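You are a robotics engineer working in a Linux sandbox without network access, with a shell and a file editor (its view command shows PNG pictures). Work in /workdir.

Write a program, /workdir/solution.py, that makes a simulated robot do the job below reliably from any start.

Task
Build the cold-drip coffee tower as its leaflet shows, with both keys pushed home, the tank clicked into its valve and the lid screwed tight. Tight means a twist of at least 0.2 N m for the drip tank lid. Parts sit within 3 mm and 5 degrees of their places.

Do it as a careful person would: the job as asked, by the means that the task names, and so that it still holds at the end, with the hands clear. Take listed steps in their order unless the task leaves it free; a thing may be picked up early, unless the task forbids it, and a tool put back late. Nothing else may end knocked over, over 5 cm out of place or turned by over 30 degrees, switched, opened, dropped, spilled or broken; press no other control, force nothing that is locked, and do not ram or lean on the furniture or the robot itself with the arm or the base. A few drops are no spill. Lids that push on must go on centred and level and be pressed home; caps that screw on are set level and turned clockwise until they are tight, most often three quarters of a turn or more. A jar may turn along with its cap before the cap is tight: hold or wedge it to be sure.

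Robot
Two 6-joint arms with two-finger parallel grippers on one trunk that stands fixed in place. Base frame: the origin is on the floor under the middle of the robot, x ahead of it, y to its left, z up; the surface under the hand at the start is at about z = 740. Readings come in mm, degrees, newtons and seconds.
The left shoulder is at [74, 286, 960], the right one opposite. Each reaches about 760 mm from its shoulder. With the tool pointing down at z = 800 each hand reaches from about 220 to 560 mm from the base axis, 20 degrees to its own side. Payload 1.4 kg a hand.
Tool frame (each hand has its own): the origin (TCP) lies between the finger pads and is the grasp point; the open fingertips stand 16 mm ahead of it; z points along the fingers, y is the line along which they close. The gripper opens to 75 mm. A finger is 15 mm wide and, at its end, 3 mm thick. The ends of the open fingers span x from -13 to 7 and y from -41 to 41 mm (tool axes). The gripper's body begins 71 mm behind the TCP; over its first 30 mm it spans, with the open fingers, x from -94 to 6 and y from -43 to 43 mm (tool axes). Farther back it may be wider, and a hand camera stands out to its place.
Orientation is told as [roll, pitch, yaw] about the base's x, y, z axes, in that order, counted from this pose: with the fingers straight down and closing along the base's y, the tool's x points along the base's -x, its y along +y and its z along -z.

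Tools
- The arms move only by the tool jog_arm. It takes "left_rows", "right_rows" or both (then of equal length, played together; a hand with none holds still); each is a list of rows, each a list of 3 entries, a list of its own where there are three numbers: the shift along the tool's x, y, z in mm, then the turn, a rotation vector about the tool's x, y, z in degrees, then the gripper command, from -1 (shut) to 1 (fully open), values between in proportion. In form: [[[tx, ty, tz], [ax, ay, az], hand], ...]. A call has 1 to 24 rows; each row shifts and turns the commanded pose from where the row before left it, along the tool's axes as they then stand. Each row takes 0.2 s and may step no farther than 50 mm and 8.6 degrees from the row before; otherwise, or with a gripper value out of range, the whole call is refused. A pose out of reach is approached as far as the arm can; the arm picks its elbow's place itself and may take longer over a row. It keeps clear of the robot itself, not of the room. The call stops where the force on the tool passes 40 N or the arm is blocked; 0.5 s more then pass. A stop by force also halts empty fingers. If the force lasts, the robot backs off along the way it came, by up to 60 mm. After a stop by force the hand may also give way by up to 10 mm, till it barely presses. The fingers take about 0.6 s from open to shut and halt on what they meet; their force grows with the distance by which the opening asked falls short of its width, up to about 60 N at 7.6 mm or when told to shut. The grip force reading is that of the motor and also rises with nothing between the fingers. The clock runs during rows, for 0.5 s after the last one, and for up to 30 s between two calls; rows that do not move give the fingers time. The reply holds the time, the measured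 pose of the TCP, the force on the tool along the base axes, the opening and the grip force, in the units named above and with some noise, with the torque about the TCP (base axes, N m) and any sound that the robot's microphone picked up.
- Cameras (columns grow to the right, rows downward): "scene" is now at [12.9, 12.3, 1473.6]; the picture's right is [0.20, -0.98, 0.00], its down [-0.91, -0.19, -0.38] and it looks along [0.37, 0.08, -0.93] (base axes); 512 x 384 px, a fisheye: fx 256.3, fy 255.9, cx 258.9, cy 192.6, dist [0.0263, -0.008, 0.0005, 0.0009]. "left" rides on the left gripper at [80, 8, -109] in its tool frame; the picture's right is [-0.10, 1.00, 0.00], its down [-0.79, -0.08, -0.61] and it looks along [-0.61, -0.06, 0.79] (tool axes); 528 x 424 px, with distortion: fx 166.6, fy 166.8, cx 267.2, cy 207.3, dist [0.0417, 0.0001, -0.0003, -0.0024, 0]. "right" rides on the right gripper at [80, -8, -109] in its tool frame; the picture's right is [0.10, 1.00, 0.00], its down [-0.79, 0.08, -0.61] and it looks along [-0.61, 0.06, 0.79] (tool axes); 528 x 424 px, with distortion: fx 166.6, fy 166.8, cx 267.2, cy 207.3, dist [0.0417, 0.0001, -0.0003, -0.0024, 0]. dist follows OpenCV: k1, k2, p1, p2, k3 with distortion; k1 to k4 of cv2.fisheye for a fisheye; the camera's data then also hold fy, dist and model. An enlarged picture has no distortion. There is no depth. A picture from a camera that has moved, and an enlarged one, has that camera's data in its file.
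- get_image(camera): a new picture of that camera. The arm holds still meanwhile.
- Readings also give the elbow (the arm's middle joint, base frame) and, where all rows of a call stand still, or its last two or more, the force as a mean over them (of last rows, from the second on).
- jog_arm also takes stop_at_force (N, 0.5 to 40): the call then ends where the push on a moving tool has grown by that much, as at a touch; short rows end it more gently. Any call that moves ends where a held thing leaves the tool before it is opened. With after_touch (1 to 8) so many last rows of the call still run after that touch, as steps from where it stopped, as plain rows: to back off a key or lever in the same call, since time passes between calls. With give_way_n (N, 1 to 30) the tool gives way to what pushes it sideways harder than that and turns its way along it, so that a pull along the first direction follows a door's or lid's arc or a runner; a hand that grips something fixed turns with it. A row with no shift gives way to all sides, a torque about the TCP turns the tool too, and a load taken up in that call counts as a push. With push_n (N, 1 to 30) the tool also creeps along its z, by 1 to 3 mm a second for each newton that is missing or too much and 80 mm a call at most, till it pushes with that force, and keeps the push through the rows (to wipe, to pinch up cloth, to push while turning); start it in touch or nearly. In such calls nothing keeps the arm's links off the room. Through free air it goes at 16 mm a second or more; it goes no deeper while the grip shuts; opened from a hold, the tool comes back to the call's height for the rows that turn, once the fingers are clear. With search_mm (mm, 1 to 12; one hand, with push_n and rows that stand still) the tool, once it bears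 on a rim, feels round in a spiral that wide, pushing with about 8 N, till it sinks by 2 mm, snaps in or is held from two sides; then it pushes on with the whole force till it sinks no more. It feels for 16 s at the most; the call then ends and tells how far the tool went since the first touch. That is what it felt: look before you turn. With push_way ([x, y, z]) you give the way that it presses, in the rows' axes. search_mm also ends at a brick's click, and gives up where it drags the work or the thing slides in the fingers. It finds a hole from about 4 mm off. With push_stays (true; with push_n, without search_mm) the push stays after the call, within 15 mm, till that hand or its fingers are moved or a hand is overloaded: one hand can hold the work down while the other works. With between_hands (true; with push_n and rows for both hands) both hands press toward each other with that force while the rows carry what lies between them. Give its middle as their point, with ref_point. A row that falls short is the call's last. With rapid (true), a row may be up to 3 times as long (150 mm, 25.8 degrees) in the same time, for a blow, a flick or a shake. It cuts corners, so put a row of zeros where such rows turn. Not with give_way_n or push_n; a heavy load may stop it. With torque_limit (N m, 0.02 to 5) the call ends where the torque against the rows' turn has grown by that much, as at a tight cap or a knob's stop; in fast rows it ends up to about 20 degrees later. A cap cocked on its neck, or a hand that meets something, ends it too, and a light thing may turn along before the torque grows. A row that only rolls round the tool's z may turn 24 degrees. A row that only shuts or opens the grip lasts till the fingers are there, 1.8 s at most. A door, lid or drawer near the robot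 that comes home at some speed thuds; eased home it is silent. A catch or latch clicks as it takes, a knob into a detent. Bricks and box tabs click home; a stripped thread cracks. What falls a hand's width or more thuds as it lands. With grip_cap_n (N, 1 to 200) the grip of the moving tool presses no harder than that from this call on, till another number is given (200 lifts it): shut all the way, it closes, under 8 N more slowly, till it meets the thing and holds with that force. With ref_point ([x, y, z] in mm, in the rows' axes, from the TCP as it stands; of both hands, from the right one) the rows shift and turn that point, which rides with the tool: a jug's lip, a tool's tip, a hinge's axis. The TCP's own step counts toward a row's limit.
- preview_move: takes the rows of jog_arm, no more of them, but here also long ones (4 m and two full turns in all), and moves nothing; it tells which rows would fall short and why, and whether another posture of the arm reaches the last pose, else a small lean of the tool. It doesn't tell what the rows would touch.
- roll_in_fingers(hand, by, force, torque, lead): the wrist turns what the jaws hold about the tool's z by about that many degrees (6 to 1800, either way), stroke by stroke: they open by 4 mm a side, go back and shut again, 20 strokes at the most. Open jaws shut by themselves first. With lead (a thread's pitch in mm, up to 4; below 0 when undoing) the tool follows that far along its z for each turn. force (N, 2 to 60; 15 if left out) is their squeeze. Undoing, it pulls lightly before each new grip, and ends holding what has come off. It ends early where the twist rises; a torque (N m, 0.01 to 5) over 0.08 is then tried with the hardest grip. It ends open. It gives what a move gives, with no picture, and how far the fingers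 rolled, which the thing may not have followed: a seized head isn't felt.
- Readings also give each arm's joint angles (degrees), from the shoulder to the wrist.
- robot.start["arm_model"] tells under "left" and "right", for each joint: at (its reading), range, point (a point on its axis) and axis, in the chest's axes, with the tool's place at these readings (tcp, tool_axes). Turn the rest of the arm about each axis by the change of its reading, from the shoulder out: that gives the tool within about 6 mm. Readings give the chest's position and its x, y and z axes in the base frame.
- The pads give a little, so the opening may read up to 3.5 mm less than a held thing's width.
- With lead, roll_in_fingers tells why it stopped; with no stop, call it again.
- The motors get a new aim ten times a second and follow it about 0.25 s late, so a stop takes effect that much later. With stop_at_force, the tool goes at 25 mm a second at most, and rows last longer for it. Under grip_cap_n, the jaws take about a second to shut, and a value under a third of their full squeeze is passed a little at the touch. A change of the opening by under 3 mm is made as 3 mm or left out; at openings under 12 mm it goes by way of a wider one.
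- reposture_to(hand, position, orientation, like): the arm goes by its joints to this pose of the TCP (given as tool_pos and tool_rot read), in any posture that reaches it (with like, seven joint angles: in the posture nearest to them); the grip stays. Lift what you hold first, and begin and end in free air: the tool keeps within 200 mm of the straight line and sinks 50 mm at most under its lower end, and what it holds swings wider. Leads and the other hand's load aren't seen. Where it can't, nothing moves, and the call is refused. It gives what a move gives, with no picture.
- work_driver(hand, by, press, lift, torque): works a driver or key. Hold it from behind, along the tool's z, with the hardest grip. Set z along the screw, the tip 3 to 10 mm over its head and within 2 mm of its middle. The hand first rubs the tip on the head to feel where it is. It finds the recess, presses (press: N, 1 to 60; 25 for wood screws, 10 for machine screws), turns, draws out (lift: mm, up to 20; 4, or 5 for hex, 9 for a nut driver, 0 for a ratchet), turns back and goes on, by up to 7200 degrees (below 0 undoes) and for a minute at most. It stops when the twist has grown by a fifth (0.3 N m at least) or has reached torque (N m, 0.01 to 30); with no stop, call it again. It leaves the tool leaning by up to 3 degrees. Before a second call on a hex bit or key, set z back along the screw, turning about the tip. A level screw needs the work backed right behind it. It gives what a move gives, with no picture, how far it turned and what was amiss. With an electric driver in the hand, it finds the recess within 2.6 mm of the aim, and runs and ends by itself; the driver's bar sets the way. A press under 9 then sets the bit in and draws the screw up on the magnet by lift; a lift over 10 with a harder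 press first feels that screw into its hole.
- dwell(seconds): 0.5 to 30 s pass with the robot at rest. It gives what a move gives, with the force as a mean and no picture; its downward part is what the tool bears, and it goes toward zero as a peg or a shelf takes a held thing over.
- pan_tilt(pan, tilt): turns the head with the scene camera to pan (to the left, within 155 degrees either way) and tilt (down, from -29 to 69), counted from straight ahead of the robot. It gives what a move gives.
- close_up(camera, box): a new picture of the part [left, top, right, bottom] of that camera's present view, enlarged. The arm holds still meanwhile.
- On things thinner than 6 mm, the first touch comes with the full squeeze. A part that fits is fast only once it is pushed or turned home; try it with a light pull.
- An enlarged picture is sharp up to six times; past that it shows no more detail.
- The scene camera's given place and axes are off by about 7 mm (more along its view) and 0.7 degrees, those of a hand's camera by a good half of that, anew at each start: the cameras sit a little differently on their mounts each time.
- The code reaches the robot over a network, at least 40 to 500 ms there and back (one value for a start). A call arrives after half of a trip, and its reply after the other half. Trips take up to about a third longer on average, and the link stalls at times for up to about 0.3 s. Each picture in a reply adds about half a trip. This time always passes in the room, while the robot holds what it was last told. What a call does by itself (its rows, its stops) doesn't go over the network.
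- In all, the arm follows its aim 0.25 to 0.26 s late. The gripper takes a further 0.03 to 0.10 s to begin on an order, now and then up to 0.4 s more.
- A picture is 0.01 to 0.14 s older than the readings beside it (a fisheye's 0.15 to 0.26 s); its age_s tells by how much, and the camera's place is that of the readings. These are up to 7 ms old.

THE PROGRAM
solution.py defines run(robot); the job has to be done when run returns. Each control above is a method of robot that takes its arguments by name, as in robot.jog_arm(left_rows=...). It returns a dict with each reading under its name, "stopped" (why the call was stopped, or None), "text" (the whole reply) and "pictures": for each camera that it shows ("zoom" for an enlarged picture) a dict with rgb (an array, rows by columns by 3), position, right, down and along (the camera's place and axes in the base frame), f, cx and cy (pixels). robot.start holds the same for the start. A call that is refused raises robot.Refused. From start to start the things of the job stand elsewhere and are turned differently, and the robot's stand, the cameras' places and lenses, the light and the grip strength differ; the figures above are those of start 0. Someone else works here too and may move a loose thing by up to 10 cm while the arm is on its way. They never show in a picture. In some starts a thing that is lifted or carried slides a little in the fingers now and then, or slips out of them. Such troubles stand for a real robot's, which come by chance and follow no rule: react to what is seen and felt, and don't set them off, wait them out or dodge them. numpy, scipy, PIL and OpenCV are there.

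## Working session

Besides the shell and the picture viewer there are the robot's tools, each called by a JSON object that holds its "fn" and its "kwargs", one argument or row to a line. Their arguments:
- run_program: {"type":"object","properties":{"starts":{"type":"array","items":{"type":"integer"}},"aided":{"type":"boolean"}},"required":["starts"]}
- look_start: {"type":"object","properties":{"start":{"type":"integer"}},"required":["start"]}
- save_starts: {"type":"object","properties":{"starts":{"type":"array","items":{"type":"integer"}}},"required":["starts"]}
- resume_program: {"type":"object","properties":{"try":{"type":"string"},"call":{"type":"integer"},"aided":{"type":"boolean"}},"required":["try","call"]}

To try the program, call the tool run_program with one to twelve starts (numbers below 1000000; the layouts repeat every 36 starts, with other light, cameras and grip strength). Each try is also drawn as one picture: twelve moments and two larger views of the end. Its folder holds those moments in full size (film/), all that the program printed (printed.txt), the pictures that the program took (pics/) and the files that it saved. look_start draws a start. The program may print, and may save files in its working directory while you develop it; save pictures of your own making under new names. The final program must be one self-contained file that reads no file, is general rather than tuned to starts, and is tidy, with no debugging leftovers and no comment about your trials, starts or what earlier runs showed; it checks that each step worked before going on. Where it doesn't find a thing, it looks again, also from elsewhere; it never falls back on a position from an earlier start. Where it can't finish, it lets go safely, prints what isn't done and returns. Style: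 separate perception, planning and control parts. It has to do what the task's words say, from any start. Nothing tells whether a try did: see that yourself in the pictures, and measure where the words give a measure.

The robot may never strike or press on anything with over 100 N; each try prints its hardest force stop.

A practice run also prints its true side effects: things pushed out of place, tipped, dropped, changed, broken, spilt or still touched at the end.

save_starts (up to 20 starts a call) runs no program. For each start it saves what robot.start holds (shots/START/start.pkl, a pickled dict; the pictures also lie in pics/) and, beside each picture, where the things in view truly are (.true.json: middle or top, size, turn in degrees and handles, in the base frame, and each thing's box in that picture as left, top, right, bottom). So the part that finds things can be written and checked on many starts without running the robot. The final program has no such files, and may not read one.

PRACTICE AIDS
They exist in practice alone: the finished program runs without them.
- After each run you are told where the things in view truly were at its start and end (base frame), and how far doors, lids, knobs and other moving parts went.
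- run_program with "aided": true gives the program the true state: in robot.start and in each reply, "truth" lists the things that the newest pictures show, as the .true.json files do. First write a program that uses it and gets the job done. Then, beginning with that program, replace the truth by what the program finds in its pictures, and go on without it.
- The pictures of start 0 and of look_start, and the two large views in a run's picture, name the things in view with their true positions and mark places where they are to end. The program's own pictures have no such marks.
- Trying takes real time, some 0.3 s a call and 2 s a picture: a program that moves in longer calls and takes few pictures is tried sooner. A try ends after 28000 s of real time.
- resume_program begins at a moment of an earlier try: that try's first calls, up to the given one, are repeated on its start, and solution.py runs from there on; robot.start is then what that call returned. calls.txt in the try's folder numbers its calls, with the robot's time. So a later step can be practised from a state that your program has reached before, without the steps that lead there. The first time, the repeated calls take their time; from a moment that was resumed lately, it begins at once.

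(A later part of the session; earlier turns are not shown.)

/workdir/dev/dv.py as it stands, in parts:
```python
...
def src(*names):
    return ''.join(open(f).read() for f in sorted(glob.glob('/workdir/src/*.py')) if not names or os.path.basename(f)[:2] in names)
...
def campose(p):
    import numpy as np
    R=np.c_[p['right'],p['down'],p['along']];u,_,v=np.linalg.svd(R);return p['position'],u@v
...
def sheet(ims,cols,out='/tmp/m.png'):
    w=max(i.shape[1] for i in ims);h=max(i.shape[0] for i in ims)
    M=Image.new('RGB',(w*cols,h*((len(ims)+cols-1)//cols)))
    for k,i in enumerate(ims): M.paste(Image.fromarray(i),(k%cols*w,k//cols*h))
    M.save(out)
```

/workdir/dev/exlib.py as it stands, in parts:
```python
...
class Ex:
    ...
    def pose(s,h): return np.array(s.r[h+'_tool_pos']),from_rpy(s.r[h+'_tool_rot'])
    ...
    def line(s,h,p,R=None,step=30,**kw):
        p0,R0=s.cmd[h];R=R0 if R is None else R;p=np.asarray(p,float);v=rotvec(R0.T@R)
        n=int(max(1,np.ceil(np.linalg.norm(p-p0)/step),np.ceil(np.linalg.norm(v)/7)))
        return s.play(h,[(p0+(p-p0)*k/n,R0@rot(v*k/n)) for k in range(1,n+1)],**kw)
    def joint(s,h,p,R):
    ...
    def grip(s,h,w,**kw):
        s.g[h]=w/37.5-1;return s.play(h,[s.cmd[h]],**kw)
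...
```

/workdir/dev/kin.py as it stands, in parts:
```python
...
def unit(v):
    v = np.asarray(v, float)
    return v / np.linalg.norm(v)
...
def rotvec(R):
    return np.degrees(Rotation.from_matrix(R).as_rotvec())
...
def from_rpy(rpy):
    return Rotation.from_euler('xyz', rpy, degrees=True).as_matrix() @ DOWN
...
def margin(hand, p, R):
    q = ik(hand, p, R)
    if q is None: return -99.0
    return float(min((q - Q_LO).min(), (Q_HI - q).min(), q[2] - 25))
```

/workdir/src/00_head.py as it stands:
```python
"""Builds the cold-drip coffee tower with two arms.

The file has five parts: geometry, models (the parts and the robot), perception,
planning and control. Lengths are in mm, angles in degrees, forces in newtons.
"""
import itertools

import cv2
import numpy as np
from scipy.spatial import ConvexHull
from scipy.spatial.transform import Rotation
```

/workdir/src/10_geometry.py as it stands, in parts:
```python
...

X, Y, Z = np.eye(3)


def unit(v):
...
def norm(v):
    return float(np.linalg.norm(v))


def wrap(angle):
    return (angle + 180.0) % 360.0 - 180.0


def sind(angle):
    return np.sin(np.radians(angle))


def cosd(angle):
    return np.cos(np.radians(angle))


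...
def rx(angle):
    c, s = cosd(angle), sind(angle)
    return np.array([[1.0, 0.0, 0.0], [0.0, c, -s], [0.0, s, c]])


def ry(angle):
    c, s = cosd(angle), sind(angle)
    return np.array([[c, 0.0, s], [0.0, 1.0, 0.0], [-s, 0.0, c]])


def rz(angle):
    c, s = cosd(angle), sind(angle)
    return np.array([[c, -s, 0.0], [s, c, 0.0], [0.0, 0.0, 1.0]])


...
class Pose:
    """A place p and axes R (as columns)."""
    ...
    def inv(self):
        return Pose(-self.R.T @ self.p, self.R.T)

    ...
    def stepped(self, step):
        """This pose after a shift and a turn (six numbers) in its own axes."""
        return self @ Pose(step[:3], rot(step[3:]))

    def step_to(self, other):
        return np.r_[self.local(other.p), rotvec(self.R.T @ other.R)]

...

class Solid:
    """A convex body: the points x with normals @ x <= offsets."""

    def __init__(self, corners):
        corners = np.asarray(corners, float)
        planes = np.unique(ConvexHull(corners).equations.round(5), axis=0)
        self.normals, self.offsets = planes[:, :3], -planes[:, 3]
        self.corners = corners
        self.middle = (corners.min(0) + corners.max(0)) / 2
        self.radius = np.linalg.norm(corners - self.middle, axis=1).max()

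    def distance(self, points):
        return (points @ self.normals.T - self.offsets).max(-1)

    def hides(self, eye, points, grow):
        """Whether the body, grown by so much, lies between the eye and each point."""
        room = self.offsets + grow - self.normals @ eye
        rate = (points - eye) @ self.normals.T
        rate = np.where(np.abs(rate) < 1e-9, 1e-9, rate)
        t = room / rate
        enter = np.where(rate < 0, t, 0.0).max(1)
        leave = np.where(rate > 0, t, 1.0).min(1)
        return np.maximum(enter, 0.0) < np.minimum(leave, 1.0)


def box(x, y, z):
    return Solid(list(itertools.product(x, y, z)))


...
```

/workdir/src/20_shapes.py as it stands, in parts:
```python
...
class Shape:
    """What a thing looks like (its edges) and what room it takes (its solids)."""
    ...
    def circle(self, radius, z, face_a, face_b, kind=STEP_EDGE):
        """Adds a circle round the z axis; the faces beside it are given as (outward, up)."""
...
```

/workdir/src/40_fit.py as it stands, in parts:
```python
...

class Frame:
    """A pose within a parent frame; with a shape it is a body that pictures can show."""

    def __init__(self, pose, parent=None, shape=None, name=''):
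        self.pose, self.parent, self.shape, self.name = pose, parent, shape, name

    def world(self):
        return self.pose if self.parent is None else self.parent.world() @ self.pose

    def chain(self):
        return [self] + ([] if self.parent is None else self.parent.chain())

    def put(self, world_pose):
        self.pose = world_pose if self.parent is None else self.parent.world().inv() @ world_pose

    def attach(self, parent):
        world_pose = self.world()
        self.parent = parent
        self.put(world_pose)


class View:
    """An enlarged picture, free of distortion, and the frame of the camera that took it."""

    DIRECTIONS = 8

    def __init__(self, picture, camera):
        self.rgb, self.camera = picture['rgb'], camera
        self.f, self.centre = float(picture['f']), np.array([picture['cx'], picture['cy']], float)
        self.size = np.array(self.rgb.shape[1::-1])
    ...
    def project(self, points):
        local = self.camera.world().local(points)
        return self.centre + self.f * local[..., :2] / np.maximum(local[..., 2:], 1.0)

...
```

View /tmp/m.png

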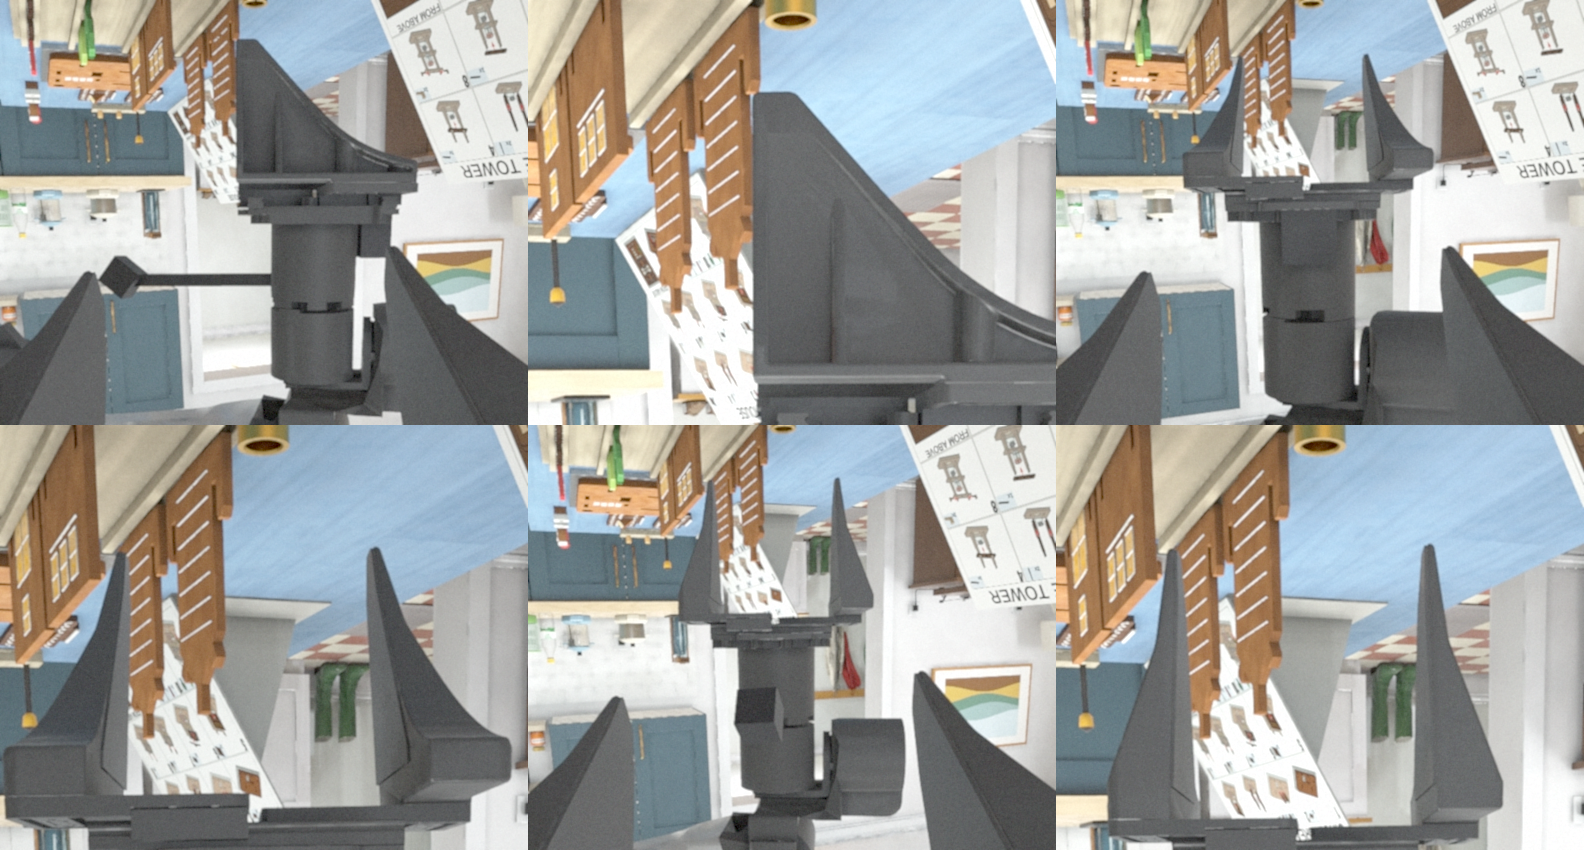

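```bash
cd /workdir && python3 - <<'EOF'
import re
s=open('src/40_fit.py').read()
a=s.index('class Frame:');b=s.index('class View:')
frame=s[a:b];open('src/40_fit.py','w').write(s[:a]+s[b:])
g=open('src/10_geometry.py').read()
g=g.replace('class Solid:',frame+'class Solid:')
open('src/10_geometry.py','w').write(g)
h=open('src/00_head.py').read().replace('import itertools\n','import itertools\nimport math\n')
open('src/00_head.py','w').write(h)
EOF
cat > src/30_robot.py <<'EOF'


# =============================================================================
# Models: the robot
# =============================================================================

DOWN = np.diag([-1.0, 1.0, -1.0])
OPEN = 75.0
JOINT_LOW = np.array([-148.0, -88.0, 22.0, -88.0, 2.0, -118.0])
JOINT_HIGH = np.array([173.0, 118.0, 175.0, 88.0, 178.0, 118.0])
SHOULDER, UPPER_ARM, FOREARM, FOREARM_RISE, WRIST, HAND, HAND_OFFSET = 20.0, 264.0, 245.0, 60.0, 74.0, 166.3, 44.0


def tool_axes(roll, pitch, yaw):
    return rz(yaw) @ ry(pitch) @ rx(roll) @ DOWN


def finger_shape(side):
    """A finger in tool axes, with its gripping face at y = 0."""
    def slab(*levels):
        return Solid([(x, side * y, z) for z, back, inner, outer in levels for x in (back, 7) for y in (inner, outer)])

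    return Shape([slab((16, -6, 0, 2.5), (10, -12, 0, 3.5), (-12, -28, 0, 8)),
                  slab((-12, -28, 0, 8), (-42, -53, 1, 20)),
                  slab((-42, -53, 1, 20), (-58, -76, 1, 25), (-63, -94, 1, 25), (-78, -94, 1, 25))])


def palm_shape(side):
    motor = [(-HAND_OFFSET + 32 * cosd(a), 32 * sind(a), z) for a in range(0, 360, 45) for z in (-101, -195)]
    return Shape([box((-94, 7), (-43, 43), (-101, -71)), Solid(motor), box((-97, -70), (-20, 20), (-128, -101)),
                  box((-15, 80), (side * 6 - 7, side * 6 + 7), (-134, -122)),
                  box((76, 106), (side * 9 - 13, side * 9 + 13), (-138, -108))])


class Arm:
    """An arm's kinematics, its learnt errors and the frames that ride on it.

    The errors are, in this order: the joints' offsets, their sag for each N m of load, their play,
    the shift and turn of the arm's foot, and the shift and turn of the camera on its mount.
    """

    OFFSET, SAG, PLAY, FOOT, MOUNT = (slice(k, k + 6) for k in range(0, 30, 6))
    USUAL = np.r_[0.2, 0.5, -0.2, 0, 0.4, 0, 0, 0.04, 0.04, 0.35, 0.6, 0, -0.125, -0.02, -0.01, -0.01, -0.05, -0.03,
                  0, 0, 4, 0, -1, 0, np.zeros(6)]
    DOUBT = np.r_[0.6, 0.5, 0.7, 3, 1.2, 2.5, 0, 0.01, 0.08, 0.2, 0.3, 0, 0.02, 0.01, 0.01, 0.01, 0.02, 0.01,
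                  13, 7, 3, 0.2, 0.4, 0.6, 4.5, 3.5, 6.5, 0.35, 0.35, 0.35]
    WORKPLACE = np.array([420.0, 0.0, TABLE])

    def __init__(self, name):
        self.name, self.side = name, 1 if name == 'left' else -1
        self.foot = np.array([60.0, 300.0 * self.side, 960.0])
        self.tool = Frame(Pose(), shape=palm_shape(self.side), name=name + ' hand')
        self.mount = Frame(Pose(), self.tool)
        self.fingers = [Frame(Pose(), self.tool, finger_shape(side), name + ' finger') for side in (1, -1)]
        self.lens = np.array([80.0, 8.0 * self.side, -109.0])
        self.q, self.lag = None, np.zeros(6)
        self.reading, self.opening, self.held = Pose(), OPEN, None
        self.learn(self.USUAL.copy(), np.diag(self.DOUBT ** 2))

    def learn(self, errors, covariance):
        self.errors, self.covariance = errors, covariance
        self.stand = Pose(self.WORKPLACE).stepped(errors[self.FOOT]) @ Pose(-self.WORKPLACE)
        self.mount.pose = Pose().stepped(errors[self.MOUNT])
        if self.q is not None:
            self.tool.pose = self.place(self.q, self.lag)

    def note(self, reading, opening):
        """Takes in a reading of the tool's pose and of the opening."""
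        q = self.inverse(reading, stretch=True)
        if self.q is not None:
            self.lag = np.clip(self.lag + (q - self.q) / 0.15, -1, 1)
        self.q, self.reading, self.opening = q, reading, opening
        self.tool.pose = self.place(q, self.lag)
        for finger, side in zip(self.fingers, (1, -1)):
            finger.pose = Pose(Y * side * opening / 2)

    def links(self, q):
        """The tool's pose, and a point on each joint's axis with that axis, for an ideal arm."""
        plane = rz(-self.side * q[0])
        shoulder = self.foot + SHOULDER * plane[:, 0]
        elbow = shoulder + plane @ ry(q[1])[:, 2] * UPPER_ARM
        wrist = elbow + plane @ ry(q[1] + q[2] - 90) @ (FOREARM, 0, FOREARM_RISE)
        bent = plane @ ry(q[1] + q[2] + q[3] - 180)
        knuckle = wrist - WRIST * bent[:, 2]
        hand = bent @ rx(self.side * (q[4] - 90)) @ rz(self.side * q[5])
        tool = Pose(knuckle + hand @ (-HAND_OFFSET, 0, -HAND), hand @ DOWN)
        return (tool, np.array([self.foot, shoulder, elbow, wrist, knuckle, knuckle]),
                np.array([-self.side * Z, *[plane[:, 1]] * 3, self.side * bent[:, 0], self.side * hand[:, 2]]))

    def forward(self, q):
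        return self.links(q)[0]

    def inverse(self, pose, stretch=False):
        """The joint angles of an ideal arm for a pose of the tool, or None beyond its reach."""
        x, y, z = pose.p - pose.R @ (HAND_OFFSET, 0, HAND) - self.foot
        heading = math.degrees(math.atan2(y, x))
        hand = rz(-heading) @ pose.R @ DOWN
        pitch = math.atan2(hand[0, 2], hand[2, 2])
        out, up = math.hypot(x, y) - SHOULDER + WRIST * math.sin(pitch), z + WRIST * math.cos(pitch)
        forearm = math.hypot(FOREARM, FOREARM_RISE)
        cosine = (out ** 2 + up ** 2 - UPPER_ARM ** 2 - forearm ** 2) / (2 * UPPER_ARM * forearm)
        if abs(cosine) > 1 and not stretch:
            return None
        bend = math.acos(max(-1.0, min(1.0, cosine)))
        lean = math.atan2(out, up) - math.atan2(forearm * math.sin(bend), UPPER_ARM + forearm * math.cos(bend))
        elbow = bend + math.atan2(FOREARM_RISE, FOREARM)
        return np.array([-self.side * heading, math.degrees(lean), math.degrees(elbow),
                         wrap(math.degrees(pitch - lean - elbow) + 180),
                         90 - self.side * math.degrees(math.asin(max(-1.0, min(1.0, hand[1, 2])))),
                         self.side * math.degrees(math.atan2(hand[1, 0], hand[1, 1]))])

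    @staticmethod
    def load(q):
        """The torque of the arm's own weight on each joint."""
        pitch = q[1] + q[2] + q[3] - 180
        wrist = -sind(pitch) * (0.8 + 0.53 * sind(q[4]))
        elbow = wrist + 4.2 * sind(q[1] + q[2]) - 1.03 * cosd(q[1] + q[2])
        return np.array([0, elbow + 7.0 * sind(q[1]), elbow, wrist, 0.53 * cosd(pitch) * cosd(q[4]), 0])

    def bend(self, q, lag=0.0):
        return self.errors[self.OFFSET] + self.errors[self.SAG] * self.load(q) + self.errors[self.PLAY] * lag

    def place(self, q, lag=0.0):
        """Where the tool truly is when the motors stand at q."""
        return self.stand @ self.forward(q + self.bend(q, lag))

    def solve(self, pose):
        """The motor angles that truly bring the tool to a pose, or None beyond its reach."""
        q = self.inverse(self.stand.inv() @ pose)
        return None if q is None else q - self.bend(q - self.errors[self.OFFSET])

    def slopes(self):
        """How the tool's true pose (a step in its own axes) changes with the errors."""
        tool, points, axes = self.links(self.q + self.bend(self.q))

        def turning(about, directions):
            return np.c_[np.radians(np.cross(directions, tool.p - about)) @ tool.R, directions @ tool.R].T

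        joints = turning(points, axes)
        return np.hstack([joints, joints * self.load(self.q), joints * self.lag, np.vstack([tool.R.T, np.zeros((3, 3))]),
                          turning(self.WORKPLACE, np.eye(3)), np.zeros((6, 6))])


def joint_room(q):
    """Degrees between these joint angles and the nearest limit."""
    return -99.0 if q is None else float(min((q - JOINT_LOW).min(), (JOINT_HIGH - q).min()))
EOF
python3 - <<'EOF'
s=open('/workdir/src/10_geometry.py').read()
s=s.replace("return np.sin(np.radians(angle))","return np.sin(angle * DEGREE)").replace("return np.cos(np.radians(angle))","return np.cos(angle * DEGREE)").replace("X, Y, Z = np.eye(3)\n","X, Y, Z = np.eye(3)\nDEGREE = math.pi / 180\n")
s=s.replace("    c, s = cosd(angle), sind(angle)\n","    c, s = math.cos(angle * DEGREE), math.sin(angle * DEGREE)\n")
open('/workdir/src/10_geometry.py','w').write(s)
EOF
cat > dev/cal4.py <<'EOF'
import sys;sys.path.insert(0,'/workdir/dev')
from dv import *
exec(src('00','10','20','30','40'))
np.set_printoptions(precision=2,suppress=True,linewidth=200)
D=pickle.load(open('/tmp/cal.pkl','rb'))
def calib(st,h,n=99,show=False,idx=None):
    a=Arm(h);rs=[r for r in D[st] if r['h']==h];data=[]
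    for r in rs:
        a.note(Pose(*r['T']),75);S=np.diag([8,8,8,3,3,3.]);C=S@r['cov']@S+np.diag([.3,.3,.3,.04,.04,.04])**2
        if r['s']>.8: data.append((a.q,a.lag,Pose(*r['W']),C,r['tag']))
    use=[d for d in data if d[4]=='cal'][:n] if n<99 else data
    P0=np.diag(a.DOUBT**2)
    for it in range(4):
        H=[];e=[];Rs=[]
        for q,lag,W,C,_ in use:
            a.q,a.lag=q,lag;J=a.slopes();J[:,24:]=np.eye(6);H.append(J);e.append((a.place(q,lag)@a.mount.pose).step_to(W)+J@(a.errors-a.USUAL));Rs.append(C)
        import scipy.linalg as sl
        H=np.vstack(H);K=P0@H.T@np.linalg.inv(H@P0@H.T+sl.block_diag(*Rs));a.learn(a.USUAL+K@np.concatenate(e),P0-K@H@P0)
    E=np.array([(a.place(q,lag)@a.mount.pose).step_to(W) for q,lag,W,C,_ in data])
    if show: print(st,h,n,'rms',np.sqrt((E**2).mean(0)),'mount',a.errors[24:],np.sqrt(np.diag(a.covariance))[24:]); 
    if show and n==99: print('    ',a.errors[:24])
    return a
if __name__=='__main__':
    for st in D:
        for h in('left','right'):
            for n in (4,8,99): calib(st,h,n,True)
EOF
python3 dev/cal4.py
```

```text
0 left 4 rms [0.84 0.72 0.61 0.1  0.12 0.09] mount [-0.94  0.72 -5.59  0.07  0.06 -0.04] [0.48 0.59 0.92 0.1  0.11 0.35]
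0 left 8 rms [0.54 0.5  0.58 0.09 0.11 0.09] mount [-1.16  1.11 -4.57  0.03  0.04 -0.05] [0.37 0.38 0.72 0.06 0.07 0.35]
0 left 99 rms [0.46 0.36 0.37 0.08 0.09 0.08] mount [-1.79  0.89 -4.39  0.07  0.   -0.04] [0.15 0.29 0.42 0.03 0.03 0.35]
     [ 0.19  0.67  0.23  2.72  1.43  1.77  0.    0.04  0.02  0.48  0.92  0.   -0.14 -0.03 -0.   -0.01 -0.05 -0.03 16.56 -2.12  5.53 -0.02 -1.32 -0.07]
0 right 4 rms [0.44 0.38 0.32 0.06 0.09 0.08] mount [-0.3  -0.52  3.74 -0.39 -0.33  0.01] [0.82 0.44 2.28 0.1  0.09 0.35]
0 right 8 rms [0.25 0.42 0.31 0.05 0.06 0.08] mount [-0.62 -0.66  3.02 -0.41 -0.36  0.01] [0.39 0.37 0.91 0.06 0.07 0.35]
0 right 99 rms [0.28 0.35 0.26 0.06 0.05 0.06] mount [-0.68 -0.74  3.13 -0.39 -0.3   0.01] [0.17 0.29 0.31 0.03 0.04 0.35]
     [ 0.24  0.64 -0.16 -0.73  0.5   0.44  0.    0.04  0.04  0.45  0.3   0.   -0.12 -0.02 -0.01 -0.02 -0.05 -0.02  2.79  0.43  4.9  -0.08 -1.4   0.05]
7 left 4 rms [0.55 0.59 0.43 0.15 0.13 0.1 ] mount [0.44 4.84 1.04 0.33 0.   0.01] [0.55 0.56 0.92 0.1  0.11 0.35]
7 left 8 rms [0.41 0.48 0.31 0.09 0.11 0.09] mount [ 0.34  5.18  0.3   0.38 -0.06  0.  ] [0.41 0.41 0.78 0.06 0.07 0.35]
7 left 99 rms [0.4  0.39 0.27 0.07 0.07 0.08] mount [-0.07  5.12  0.42  0.36 -0.16  0.  ] [0.14 0.28 0.44 0.02 0.03 0.35]
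     [-0.08  0.3  -0.2  -1.09  0.18 -2.11  0.    0.04  0.02  0.44  0.77  0.   -0.12 -0.03 -0.   -0.01 -0.06 -0.03 -1.44 -2.14  4.49 -0.01 -0.92  0.39]
7 right 4 rms [0.79 0.46 0.52 0.08 0.06 0.07] mount [ 5.08 -3.75 -6.32  0.1   0.4  -0.03] [0.69 0.68 1.18 0.13 0.1  0.35]
7 right 8 rms [0.38 0.46 0.33 0.08 0.06 0.05] mount [ 4.93 -4.13 -6.42 -0.    0.39 -0.03] [0.41 0.36 0.83 0.06 0.07 0.35]
7 right 99 rms [0.34 0.43 0.34 0.08 0.06 0.06] mount [ 4.85 -4.06 -6.76  0.02  0.45 -0.03] [0.17 0.29 0.29 0.03 0.03 0.35]
     [  0.25   0.67  -0.68  -3.07  -0.11  -3.13   0.     0.04   0.03   0.26   0.63   0.    -0.13  -0.01  -0.01  -0.02  -0.04  -0.03 -10.48  -3.02   3.97   0.01  -0.98   0.07]
9 left 4 rms [0.51 0.54 0.48 0.1  0.13 0.08] mount [-5.59  2.06 11.75 -0.24  0.24  0.01] [0.54 0.55 0.93 0.09 0.12 0.35]
9 left 8 rms [0.41 0.4  0.32 0.08 0.12 0.07] mount [-5.65  2.24 12.56 -0.27  0.24  0.  ] [0.39 0.36 0.73 0.06 0.08 0.35]
9 left 99 rms [0.37 0.35 0.22 0.06 0.07 0.06] mount [-5.84  2.25 12.94 -0.28  0.16  0.01] [0.15 0.29 0.41 0.02 0.03 0.35]
     [  0.19  -0.05   0.01  -4.4    0.08  -1.24   0.     0.04   0.03   0.3    0.83   0.    -0.12  -0.02  -0.01  -0.01  -0.05  -0.03 -15.55   0.58   5.46  -0.    -0.57   0.16]
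9 right 4 rms [0.64 0.63 0.63 0.11 0.15 0.07] mount [ 6.72 -0.   -1.43 -0.1  -0.12  0.04] [0.61 0.51 1.76 0.08 0.09 0.35]
9 right 8 rms [0.5  0.53 0.45 0.09 0.08 0.07] mount [ 6.15 -0.29 -3.39 -0.05 -0.17  0.04] [0.35 0.37 0.89 0.06 0.07 0.35]
9 right 99 rms [0.36 0.43 0.35 0.08 0.06 0.06] mount [ 6.16 -0.45 -3.41  0.02 -0.15  0.04] [0.16 0.29 0.34 0.03 0.03 0.35]
     [ 0.23  0.74 -0.63 -0.99  0.87  2.09  0.    0.04  0.13  0.23  0.64  0.   -0.11 -0.02 -0.01 -0.01 -0.04 -0.02 -1.52 -1.47  4.59 -0.08 -1.27  0.08]
```

```bash
cd /workdir && cat > dev/gover.py <<'EOF'
exec(open('/workdir/dev/cal4.py').read().split("if __name__")[0])
A={h:calib(0,h) for h in('left','right')}
L=load('008');ims=[]
def wire(im,v,fr,col=(0,255,0)):
    for s in fr.shape.solids:
        uv=v.project(fr.world()(s.corners));cv2.polylines(im,[cv2.convexHull(np.int32(uv*16))],True,col,1,cv2.LINE_AA,4)
for i in (1,4,7,2,5,8):
    l=L[i]
    for h,a in A.items(): a.note(Pose(l['r'][h+'_tool_pos'],tool_axes(*l['r'][h+'_tool_rot'])),l['r'][h+'_opening'])
    a=A['left'];v=View(l['pic'],Frame(a.reading.inv()@Pose(*campose(l['pic'])),a.mount))
    im=np.uint8(255*(l['pic']['rgb']/255.)**.6).copy()
    for a in A.values():
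        for fr in a.fingers+([a.tool] if a.name=='right' else []): wire(im,v,fr)
    _,pts,ax=a.links(a.q+a.bend(a.q))
    for p,col in ((pts[4],(255,0,0)),(pts[3],(255,255,0))): cv2.circle(im,tuple(np.int32(v.project(a.stand(p)))),4,col,-1)
    ims.append(im)
sheet(ims,3)
EOF
python3 dev/gover.py
```

```text
(no output)
```

View /tmp/m.png

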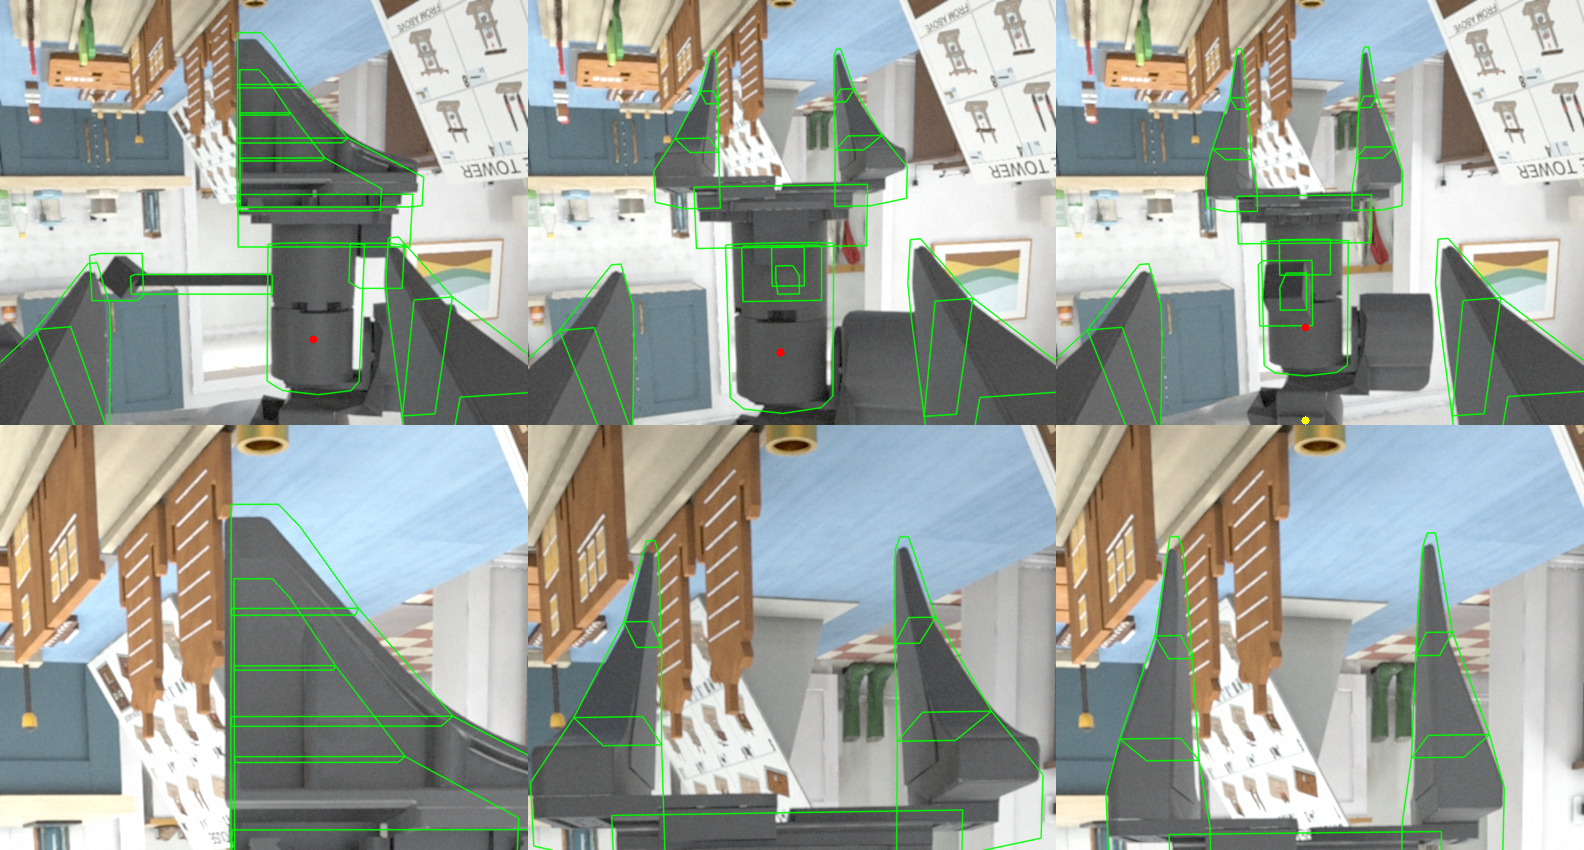

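```bash
cd /workdir && python3 - <<'EOF'
s=open('/workdir/src/30_robot.py').read()
s=s.replace("box((-94, 7), (-43, 43), (-101, -71)), Solid(motor), box((-97, -70), (-20, 20), (-128, -101)),","box((-94, 7), (-43, 43), (-88, -65)), Solid(motor), box((-94, -70), (-16, 16), (-110, -88)),")
s=s.replace("for a in range(0, 360, 45) for z in (-101, -195)]","for a in range(0, 360, 45) for z in (-88, -195)]")
s=s.replace("box((-15, 80), (side * 6 - 7, side * 6 + 7), (-134, -122))","box((-15, 80), (side * 6 - 6, side * 6 + 6), (-131, -120))")
s=s.replace("box((76, 106), (side * 9 - 13, side * 9 + 13), (-138, -108))","box((72, 101), (side * 9 - 12, side * 9 + 12), (-137, -109))")
s=s.replace("(-58, -76, 1, 25), (-63, -94, 1, 25), (-78, -94, 1, 25))","(-56, -94, 1, 25), (-72, -94, 1, 25))")
open('/workdir/src/30_robot.py','w').write(s)
EOF
cat > dev/ex6.py <<'EOF'
def run(robot):
    e=Ex(robot);rng=np.random.default_rng(1);out=[]
    e.joint('right',[250,-450,980],from_rpy([0,0,-30]))
    for PL,RL in (([470,0,930],from_rpy([0,-90,-45])),):
        e.joint('left',PL,RL);e.grip('left',58);e.grip('right',58)
        PL,RL=e.pose('left')
        e.joint('right',[420,-250,980],from_rpy([0,-30,30]))
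        p0,R0=e.cmd['right'];n=0
        while n<60:
            R=from_rpy([0,rng.uniform(-100,5),rng.uniform(-40,130)])@rz(rng.uniform(-100,100))
            if n%3==0: R=from_rpy([0,0,rng.uniform(-60,140)])
            d=unit(R[:,2]+rng.normal(0,.25,3));end=PL+RL@[rng.uniform(-40,10),rng.uniform(-20,20),rng.uniform(-40,10)]
            ps=[end-d*k*6 for k in range(23,-1,-1)]
            if min(margin('right',p,R) for p in ps)<3 or d@RL[:,2]>0.2: continue
            rows=[[list(R0.T@(ps[0]-p0)),list(rotvec(R0.T@R)),e.g['right']]]+[[list(R.T@d*6),[0,0,0],e.g['right']]]*23
            r=robot.preview_move(right_rows=rows);n+=1
            if n<5: print(r['text'],r.keys())
            out.append(dict(L=(PL,RL),R=R,ps=ps,text=r['text']))
    pickle.dump(out,open('log.pkl','wb'))
EOF
cat dev/kin.py dev/exlib.py dev/ex6.py > solution.py
```

```text
(no output)
```

{"fn": "run_program", "kwargs": {
  "starts": [0],
  "aided": true
}}

```text
start 0: the simulator could not run this start; take another
```

```bash
cd /workdir && cat runs/011_start0/printed.txt | cut -c1-700 | head -40
```

```text
(no output)
```

```bash
cd /workdir && ls runs runs/011* 2>/dev/null; free -m; python3 -c "import ast;ast.parse(open('solution.py').read());print('parses')"; tail -20 solution.py
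```

```text
runs:
002_start0
003_start0
004_start0
005_start0
006_start0
007_start0
008_start0
010_start0
010_start7
010_start9
011_start0

runs/011_start0:
pics
printed.txt
solution.py
               total        used        free      shared  buff/cache   available
Mem:            3984         295        3783          13          59        3689
Swap:              0           0           0
parses
    return np.asarray(T,float)-dist*d-R@CAMP[h],R
def run(robot):
    e=Ex(robot);rng=np.random.default_rng(1);out=[]
    e.joint('right',[250,-450,980],from_rpy([0,0,-30]))
    for PL,RL in (([470,0,930],from_rpy([0,-90,-45])),):
        e.joint('left',PL,RL);e.grip('left',58);e.grip('right',58)
        PL,RL=e.pose('left')
        e.joint('right',[420,-250,980],from_rpy([0,-30,30]))
        p0,R0=e.cmd['right'];n=0
        while n<60:
            R=from_rpy([0,rng.uniform(-100,5),rng.uniform(-40,130)])@rz(rng.uniform(-100,100))
            if n%3==0: R=from_rpy([0,0,rng.uniform(-60,140)])
            d=unit(R[:,2]+rng.normal(0,.25,3));end=PL+RL@[rng.uniform(-40,10),rng.uniform(-20,20),rng.uniform(-40,10)]
            ps=[end-d*k*6 for k in range(23,-1,-1)]
            if min(margin('right',p,R) for p in ps)<3 or d@RL[:,2]>0.2: continue
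            rows=[[list(R0.T@(ps[0]-p0)),list(rotvec(R0.T@R)),e.g['right']]]+[[list(R.T@d*6),[0,0,0],e.g['right']]]*23
            r=robot.preview_move(right_rows=rows);n+=1
            if n<5: print(r['text'],r.keys())
            out.append(dict(L=(PL,RL),R=R,ps=ps,text=r['text']))
    pickle.dump(out,open('log.pkl','wb'))
```

{"fn": "run_program", "kwargs": {
  "starts": [7],
  "aided": true
}}

```text
start 7: the simulator could not run this start; take another
```

```bash
cd /workdir && ls -la --time-style=full-iso runs/01[12]* | head -20; cat runs/01[12]*/printed.txt | head; ps aux --sort=-%cpu | head -5
cat > /tmp/a.py <<'EOF'
exec(open('/workdir/dev/kin.py').read())
rng=np.random.default_rng(1);PL=np.array([470,0,930.]);RL=from_rpy([0,-90,-45]);n=0;ok=0
for i in range(600):
    R=from_rpy([0,rng.uniform(-100,5),rng.uniform(-40,130)])@rz(rng.uniform(-100,100))
    if n%3==0: R=from_rpy([0,0,rng.uniform(-60,140)])
    d=unit(R[:,2]+rng.normal(0,.25,3));end=PL+RL@[rng.uniform(-40,10),rng.uniform(-20,20),rng.uniform(-40,10)]
    ps=[end-d*k*6 for k in range(23,-1,-1)]
    if min(margin('right',p,R) for p in ps)<3 or d@RL[:,2]>0.2: continue
    n+=1
print('accepted',n,'of 600')
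EOF
timeout 100 python3 /tmp/a.py
```

```text
runs/011_start0:
total 24
drwxr-xr-x  4 agent agent 4096 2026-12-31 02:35:20.121079664 +0000 .
drwxr-xr-x 14 agent agent 4096 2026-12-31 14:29:23.471249352 +0000 ..
drwxr-xr-x  2 agent agent 4096 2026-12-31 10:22:00.099883476 +0000 .link
drwxr-xr-x  2 agent agent 4096 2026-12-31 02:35:20.127300781 +0000 pics
-rw-r--r--  1 agent agent    0 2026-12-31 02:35:20.091025619 +0000 printed.txt
-rw-r--r--  1 agent agent 7298 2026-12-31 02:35:19.794579958 +0000 solution.py

runs/012_start7:
total 24
drwxr-xr-x  4 agent agent 4096 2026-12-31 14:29:23.783249339 +0000 .
drwxr-xr-x 14 agent agent 4096 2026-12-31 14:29:23.471249352 +0000 ..
drwxr-xr-x  2 agent agent 4096 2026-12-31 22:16:03.782053150 +0000 .link
drwxr-xr-x  2 agent agent 4096 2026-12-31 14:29:23.787994966 +0000 pics
-rw-r--r--  1 agent agent    0 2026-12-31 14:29:23.767249339 +0000 printed.txt
-rw-r--r--  1 agent agent 7298 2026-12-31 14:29:23.475459998 +0000 solution.py
USER       PID %CPU %MEM    VSZ   RSS TTY      STAT START   TIME COMMAND
root         1  0.1  0.3  64892 12908 ?        S<Ll 01:43   2:20 /process_api --firecracker-init --addr 0.0.0.0:2024 --max-ws-buffer-size 32768 --block-local-connections --log-vsock-port 5002 --control-vsock-port 5001 --listen-vsock-port 2024 --tcp-readiness-only --auth-required
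root        41  0.0  0.0      0     0 ?        S    01:43   0:08 [kcompactd0]
root      3063  0.0  0.0      0     0 ?        I    22:51   0:00 [kworker/1:2-virtio_vsock]
accepted 0 of 600
```

```bash
cd /workdir && rm -rf runs/011* runs/012* && cat > dev/mk.sh <<'EOF'
#!/bin/bash
# usage: mk.sh SECONDS file...   (development build with a watchdog)
t=$1; shift
{ echo "import faulthandler,sys; faulthandler.dump_traceback_later($t, exit=True, file=open('watchdog.txt','w'))"; cat "$@"; } > /workdir/solution.py
python3 -m py_compile /workdir/solution.py && echo built
EOF
chmod +x dev/mk.sh && cat > dev/ex6.py <<'EOF'
PL0,RL0=np.array([450,-20,890.]),from_rpy([0,-90,-45])
def probes():
    rng=np.random.default_rng(1);out=[]
    for i in range(1500):
        R=from_rpy([0,rng.uniform(-100,5),rng.uniform(-40,130)])@rz(rng.uniform(-100,100))
        if i%4==0: R=from_rpy([0,rng.uniform(-20,0),rng.uniform(-60,140)])
        d=unit(R[:,2]+rng.normal(0,.25,3));end=PL0+RL0@[rng.uniform(-20,10),rng.uniform(-20,20),rng.uniform(-30,10)]
        ps=[end-d*k*5 for k in range(23,-1,-1)]
        if d@RL0[:,2]>0.2 or min(margin('right',p,R) for p in (ps[0],ps[12],ps[-1]))<3: continue
        out.append((R,d,ps))
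        if len(out)==70: break
    return out
def run(robot):
    e=Ex(robot);out=[]
    e.joint('right',[250,-450,980],from_rpy([0,0,-30]))
    e.joint('left',PL0+[0,0,60],RL0);e.line('left',PL0);e.grip('left',58);e.grip('right',58)
    PL,RL=e.pose('left')
    e.joint('right',[420,-250,980],from_rpy([0,-30,30]))
    p0,R0=e.cmd['right']
    for n,(R,d,ps) in enumerate(probes()):
        rows=[[list(map(float,R0.T@(ps[0]-p0))),list(map(float,rotvec(R0.T@R))),e.g['right']]]+[[list(map(float,R.T@d*5)),[0,0,0],e.g['right']]]*23
        r=robot.preview_move(right_rows=rows)
        if n<4: print(r['text'],flush=True)
        out.append(dict(L=(PL,RL),R=R,ps=ps,text=r['text']))
        pickle.dump(out,open('log.pkl','wb'))
EOF
dev/mk.sh 400 dev/kin.py dev/exlib.py dev/ex6.py; cd /tmp && timeout 60 python3 -c "
exec(open('/workdir/solution.py').read())
print(len(probes()),margin('left',PL0,RL0),margin('left',PL0+[0,0,60],RL0),margin('right',[420,-250,980],from_rpy([0,-30,30])),margin('right',[250,-450,980],from_rpy([0,0,-30])))"
cat > /tmp/w.py <<'EOF'
import faulthandler,sys; faulthandler.dump_traceback_later(2, exit=True, file=open('/tmp/watchdog.txt','w'))
while True: pass
EOF
time timeout 20 python3 /tmp/w.py; cat /tmp/watchdog.txt
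```

```text
built
70 4.316499442914392 18.388956424591413 42.07009639293557 12.5231773795268
Timeout (0:00:02)!
Thread 0x00007f15e46c8780 (most recent call first):
  File "/tmp/w.py", line 2 in <module>
real	0m2.019s
user	0m2.011s
sys	0m0.000s
```

{"fn": "run_program", "kwargs": {
  "starts": [0],
  "aided": true
}}

```text
start 0: the program ran to its end; ended at 22 s after 76 calls; force stops 0; side effects: none; picture: runs/013_start0/film.png
truly, at the start (base frame, mm): coffee tower base middle [423.0, 50.0, 752.0], turned -102.0 degrees; stepped upright middle [498.0, 222.0, 754.0], turned -84.0 degrees; tusk key middle [268.0, 73.0, 751.0], turned -132.0 degrees; stepped upright middle [489.0, 309.0, 754.0], turned -84.0 degrees; tusk key middle [299.0, -306.0, 751.0], turned -90.0 degrees; wide shelf middle [465.0, 399.0, 753.0], turned 6.0 degrees; narrow shelf middle [585.0, 41.0, 745.0], turned 103.0 degrees; coffee carafe middle [452.0, -119.0, 776.0], turned -176.0 degrees; carafe funnel middle [262.0, -143.0, 749.0], turned -26.0 degrees; grounds chamber middle [421.0, -281.0, 780.0], turned 135.0 degrees; mesh filter middle [589.0, -154.0, 777.0], turned -10.0 degrees; drip spreader middle [280.0, -29.0, 748.0], turned 138.0 degrees; drip valve middle [548.0, -466.0, 762.0], turned 79.0 degrees; drip tank middle [357.0, -170.0, 769.0], turned 179.0 degrees; drip tank lid middle [414.0, -379.0, 747.0], turned -89.0 degrees; draining block middle [540.0, -305.0, 749.0], turned -90.0 degrees
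truly, at the end (base frame, mm): coffee tower base middle [423.0, 50.0, 752.0], turned -102.0 degrees; stepped upright middle [498.0, 222.0, 754.0], turned -84.0 degrees; tusk key middle [268.0, 73.0, 751.0], turned -132.0 degrees; stepped upright middle [489.0, 309.0, 754.0], turned -84.0 degrees; tusk key middle [299.0, -306.0, 751.0], turned -90.0 degrees; wide shelf middle [465.0, 399.0, 753.0], turned 6.0 degrees; narrow shelf middle [585.0, 41.0, 745.0], turned 103.0 degrees; coffee carafe middle [452.0, -119.0, 776.0], turned -176.0 degrees; carafe funnel middle [262.0, -143.0, 749.0], turned -26.0 degrees; grounds chamber middle [421.0, -281.0, 780.0], turned 135.0 degrees; mesh filter middle [589.0, -154.0, 777.0], turned -10.0 degrees; drip spreader middle [280.0, -29.0, 748.0], turned 138.0 degrees; drip valve middle [548.0, -466.0, 762.0], turned 79.0 degrees; drip tank middle [357.0, -170.0, 769.0], turned 179.0 degrees; drip tank lid middle [414.0, -379.0, 747.0], turned -89.0 degrees; draining block middle [540.0, -305.0, 749.0], turned -90.0 degrees
every row is in reach
every row is in reach
every row is in reach
every row is in reach
```

```bash
cd /workdir; cat runs/01[1-9]_start0/printed.txt | cut -c1-600 | head -30
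```

```text
every row is in reach
every row is in reach
every row is in reach
every row is in reach
```

```bash
cd /workdir && cat > /tmp/a.py <<'EOF'
import sys;sys.path.insert(0,'/workdir/dev')
from dv import *
import re,collections
exec(src('00','10','20','30'))
np.set_printoptions(precision=1,suppress=True,linewidth=200)
L=load('013')
print(collections.Counter(re.sub(r'\d+','N',l['text'])[:260] for l in L).most_common(4))
from scipy.optimize import minimize
def hull_d(A,B):
    # Gilbert
    v=A[0]-B[0]
    for _ in range(300):
        w=A[(A@v).argmin()]-B[(B@v).argmax()];d=w-v
        if d@d<1e-9: break
        t=np.clip(-(v@d)/(d@d),0,1);v=v+t*d
    return norm(v)
def sol(h,P):
    a=Arm(h);a.tool.pose=P
    for f,s in zip(a.fingers,(1,-1)): f.pose=Pose(Y*s*29)
    return [(n+str(i),fr.world()(s.corners)) for n,fr in (('p',a.tool),('f',a.fingers[0]),('f',a.fingers[1])) for i,s in enumerate(fr.shape.solids)]
for l in L[:70]:
    m=re.findall(r'rows? (\d+)',l['text']);k=int(m[0])-1 if m else 23
    PL=Pose(*l['L']);PR=Pose(l['ps'][k],l['R'])
    d=min((hull_d(a,b),na,nb) for na,a in sol('left',PL) for nb,b in sol('right',PR))
    print('BLK' if m else 'ok ',k,'tcp %.0f'%norm(PL.p-PR.p),'gap %.1f %s %s'%d,end=' | ')
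EOF
timeout 250 python3 /tmp/a.py
```

```text
[('every row is in reach', 67), ('right hand would fall short: row N, N, N, N, N, N, N, N, N, N (row N: the arm would meet the other arm; short by N.N mm and N.N degrees; no clear posture reaches the last pose from here; it does with the tool turned by [N.N, N.N, N.N] degrees about the base ax', 1), ('right hand would fall short: row N, N, N, N, N, N, N, N, N, N, N, N, N, N, N, N, N (row N: the arm would meet the other arm; short by N.N mm and N.N degrees; no clear posture reaches the last pose from here; it does with the tool turned by [N.N, N.N, N.N] degr', 1), ('right hand would fall short: row N, N, N, N (row N: the arm would meet the other arm; short by N.N mm and N.N degrees; no clear posture reaches the last pose from here; it does with the tool turned by [-N.N, N.N, -N.N] degrees about the base axes)', 1)]
ok  23 tcp 21 gap 0.0 f1 f1 | ok  23 tcp 29 gap 0.0 f1 f0 | ok  23 tcp 12 gap 0.0 f1 f1 | ok  23 tcp 17 gap 0.0 f1 f1 | ok  23 tcp 22 gap 0.0 f0 f0 | ok  23 tcp 13 gap 0.0 f1 p0 | ok  23 tcp 30 gap 0.0 f0 f0 | ok  23 tcp 25 gap 0.0 f2 p0 | ok  23 tcp 21 gap 0.0 f1 f1 | ok  23 tcp 32 gap 0.0 f1 f2 | ok  23 tcp 22 gap 0.0 f0 f0 | ok  23 tcp 20 gap 0.0 f1 f2 | ok  23 tcp 32 gap 0.0 p0 f2 | ok  23 tcp 32 gap 0.0 f1 f0 | ok  23 tcp 13 gap 0.0 f2 f1 | ok  23 tcp 21 gap 0.0 f2 f1 | ok  23 tcp 25 gap 0.0 p0 f2 | ok  23 tcp 16 gap 0.0 f2 f2 | BLK 14 tcp 49 gap 0.0 f1 f1 | ok  23 tcp 11 gap 1.8 f1 f1 | ok  23 tcp 25 gap 0.0 p0 f2 | ok  23 tcp 11 gap 0.0 f2 f1 | ok  23 tcp 31 gap 0.0 f2 p0 | ok  23 tcp 20 gap 0.0 f1 f1 | ok  23 tcp 7 gap 7.8 f1 f0 | ok  23 tcp 19 gap 0.9 f0 f0 | ok  23 tcp 14 gap 0.0 f0 f1 | ok  23 tcp 6 gap 0.0 f1 f2 | ok  23 tcp 18 gap 0.0 f1 f1 | ok  23 tcp 9 gap 0.0 p0 f2 | ok  23 tcp 27 gap 0.0 f2 f2 | ok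  23 tcp 19 gap 0.0 f1 f1 | ok  23 tcp 7 gap 8.2 f0 f0 | ok  23 tcp 19 gap 0.0 f0 f2 | ok  23 tcp 16 gap 0.0 f1 f0 | ok  23 tcp 29 gap 0.0 f1 f0 | BLK 7 tcp 77 gap 3.6 f2 f2 | ok  23 tcp 27 gap 0.0 f2 p0 | ok  23 tcp 15 gap 0.0 f0 f0 | ok  23 tcp 27 gap 0.0 f1 f2 | ok  23 tcp 25 gap 0.0 f1 f1 | ok  23 tcp 17 gap 0.0 f1 f1 | ok  23 tcp 22 gap 5.1 f0 f0 | ok  23 tcp 18 gap 0.0 f2 f1 | ok  23 tcp 11 gap 0.0 f2 p0 | ok  23 tcp 20 gap 0.0 p0 f1 | ok  23 tcp 18 gap 0.0 f2 f2 | ok  23 tcp 22 gap 3.7 f1 f0 | ok  23 tcp 26 gap 0.0 f1 f1 | ok  23 tcp 18 gap 0.5 f0 f1 | ok  23 tcp 30 gap 0.0 f1 f1 | ok  23 tcp 12 gap 0.0 f1 f1 | ok  23 tcp 17 gap 0.0 f2 f1 | ok  23 tcp 12 gap 0.0 f2 f2 | ok  23 tcp 19 gap 0.0 f1 f1 | ok  23 tcp 24 gap 0.0 f1 f1 | ok  23 tcp 26 gap 0.0 f0 f1 | BLK 20 tcp 18 gap 0.0 p0 f1 | ok  23 tcp 17 gap 8.1 f0 f0 | ok  23 tcp 14 gap 0.0 f2 p0 | ok  23 tcp 23 gap 0.0 p2 f2 | ok  23 tcp 21 gap 0.0 p0 f2 | ok  23 tcp 19 gap 3.8 f0 f0 | ok  23 tcp 11 gap 0.0 f2 p0 | ok  23 tcp 20 gap 7.7 f0 f0 | ok  23 tcp 9 gap 1.1 f1 f1 | ok  23 tcp 14 gap 0.0 p0 f2 | ok  23 tcp 18 gap 0.0 f1 f1 | ok  23 tcp 23 gap 0.0 f1 f1 | ok  23 tcp 12 gap 0.0 f0 f1 | 
```

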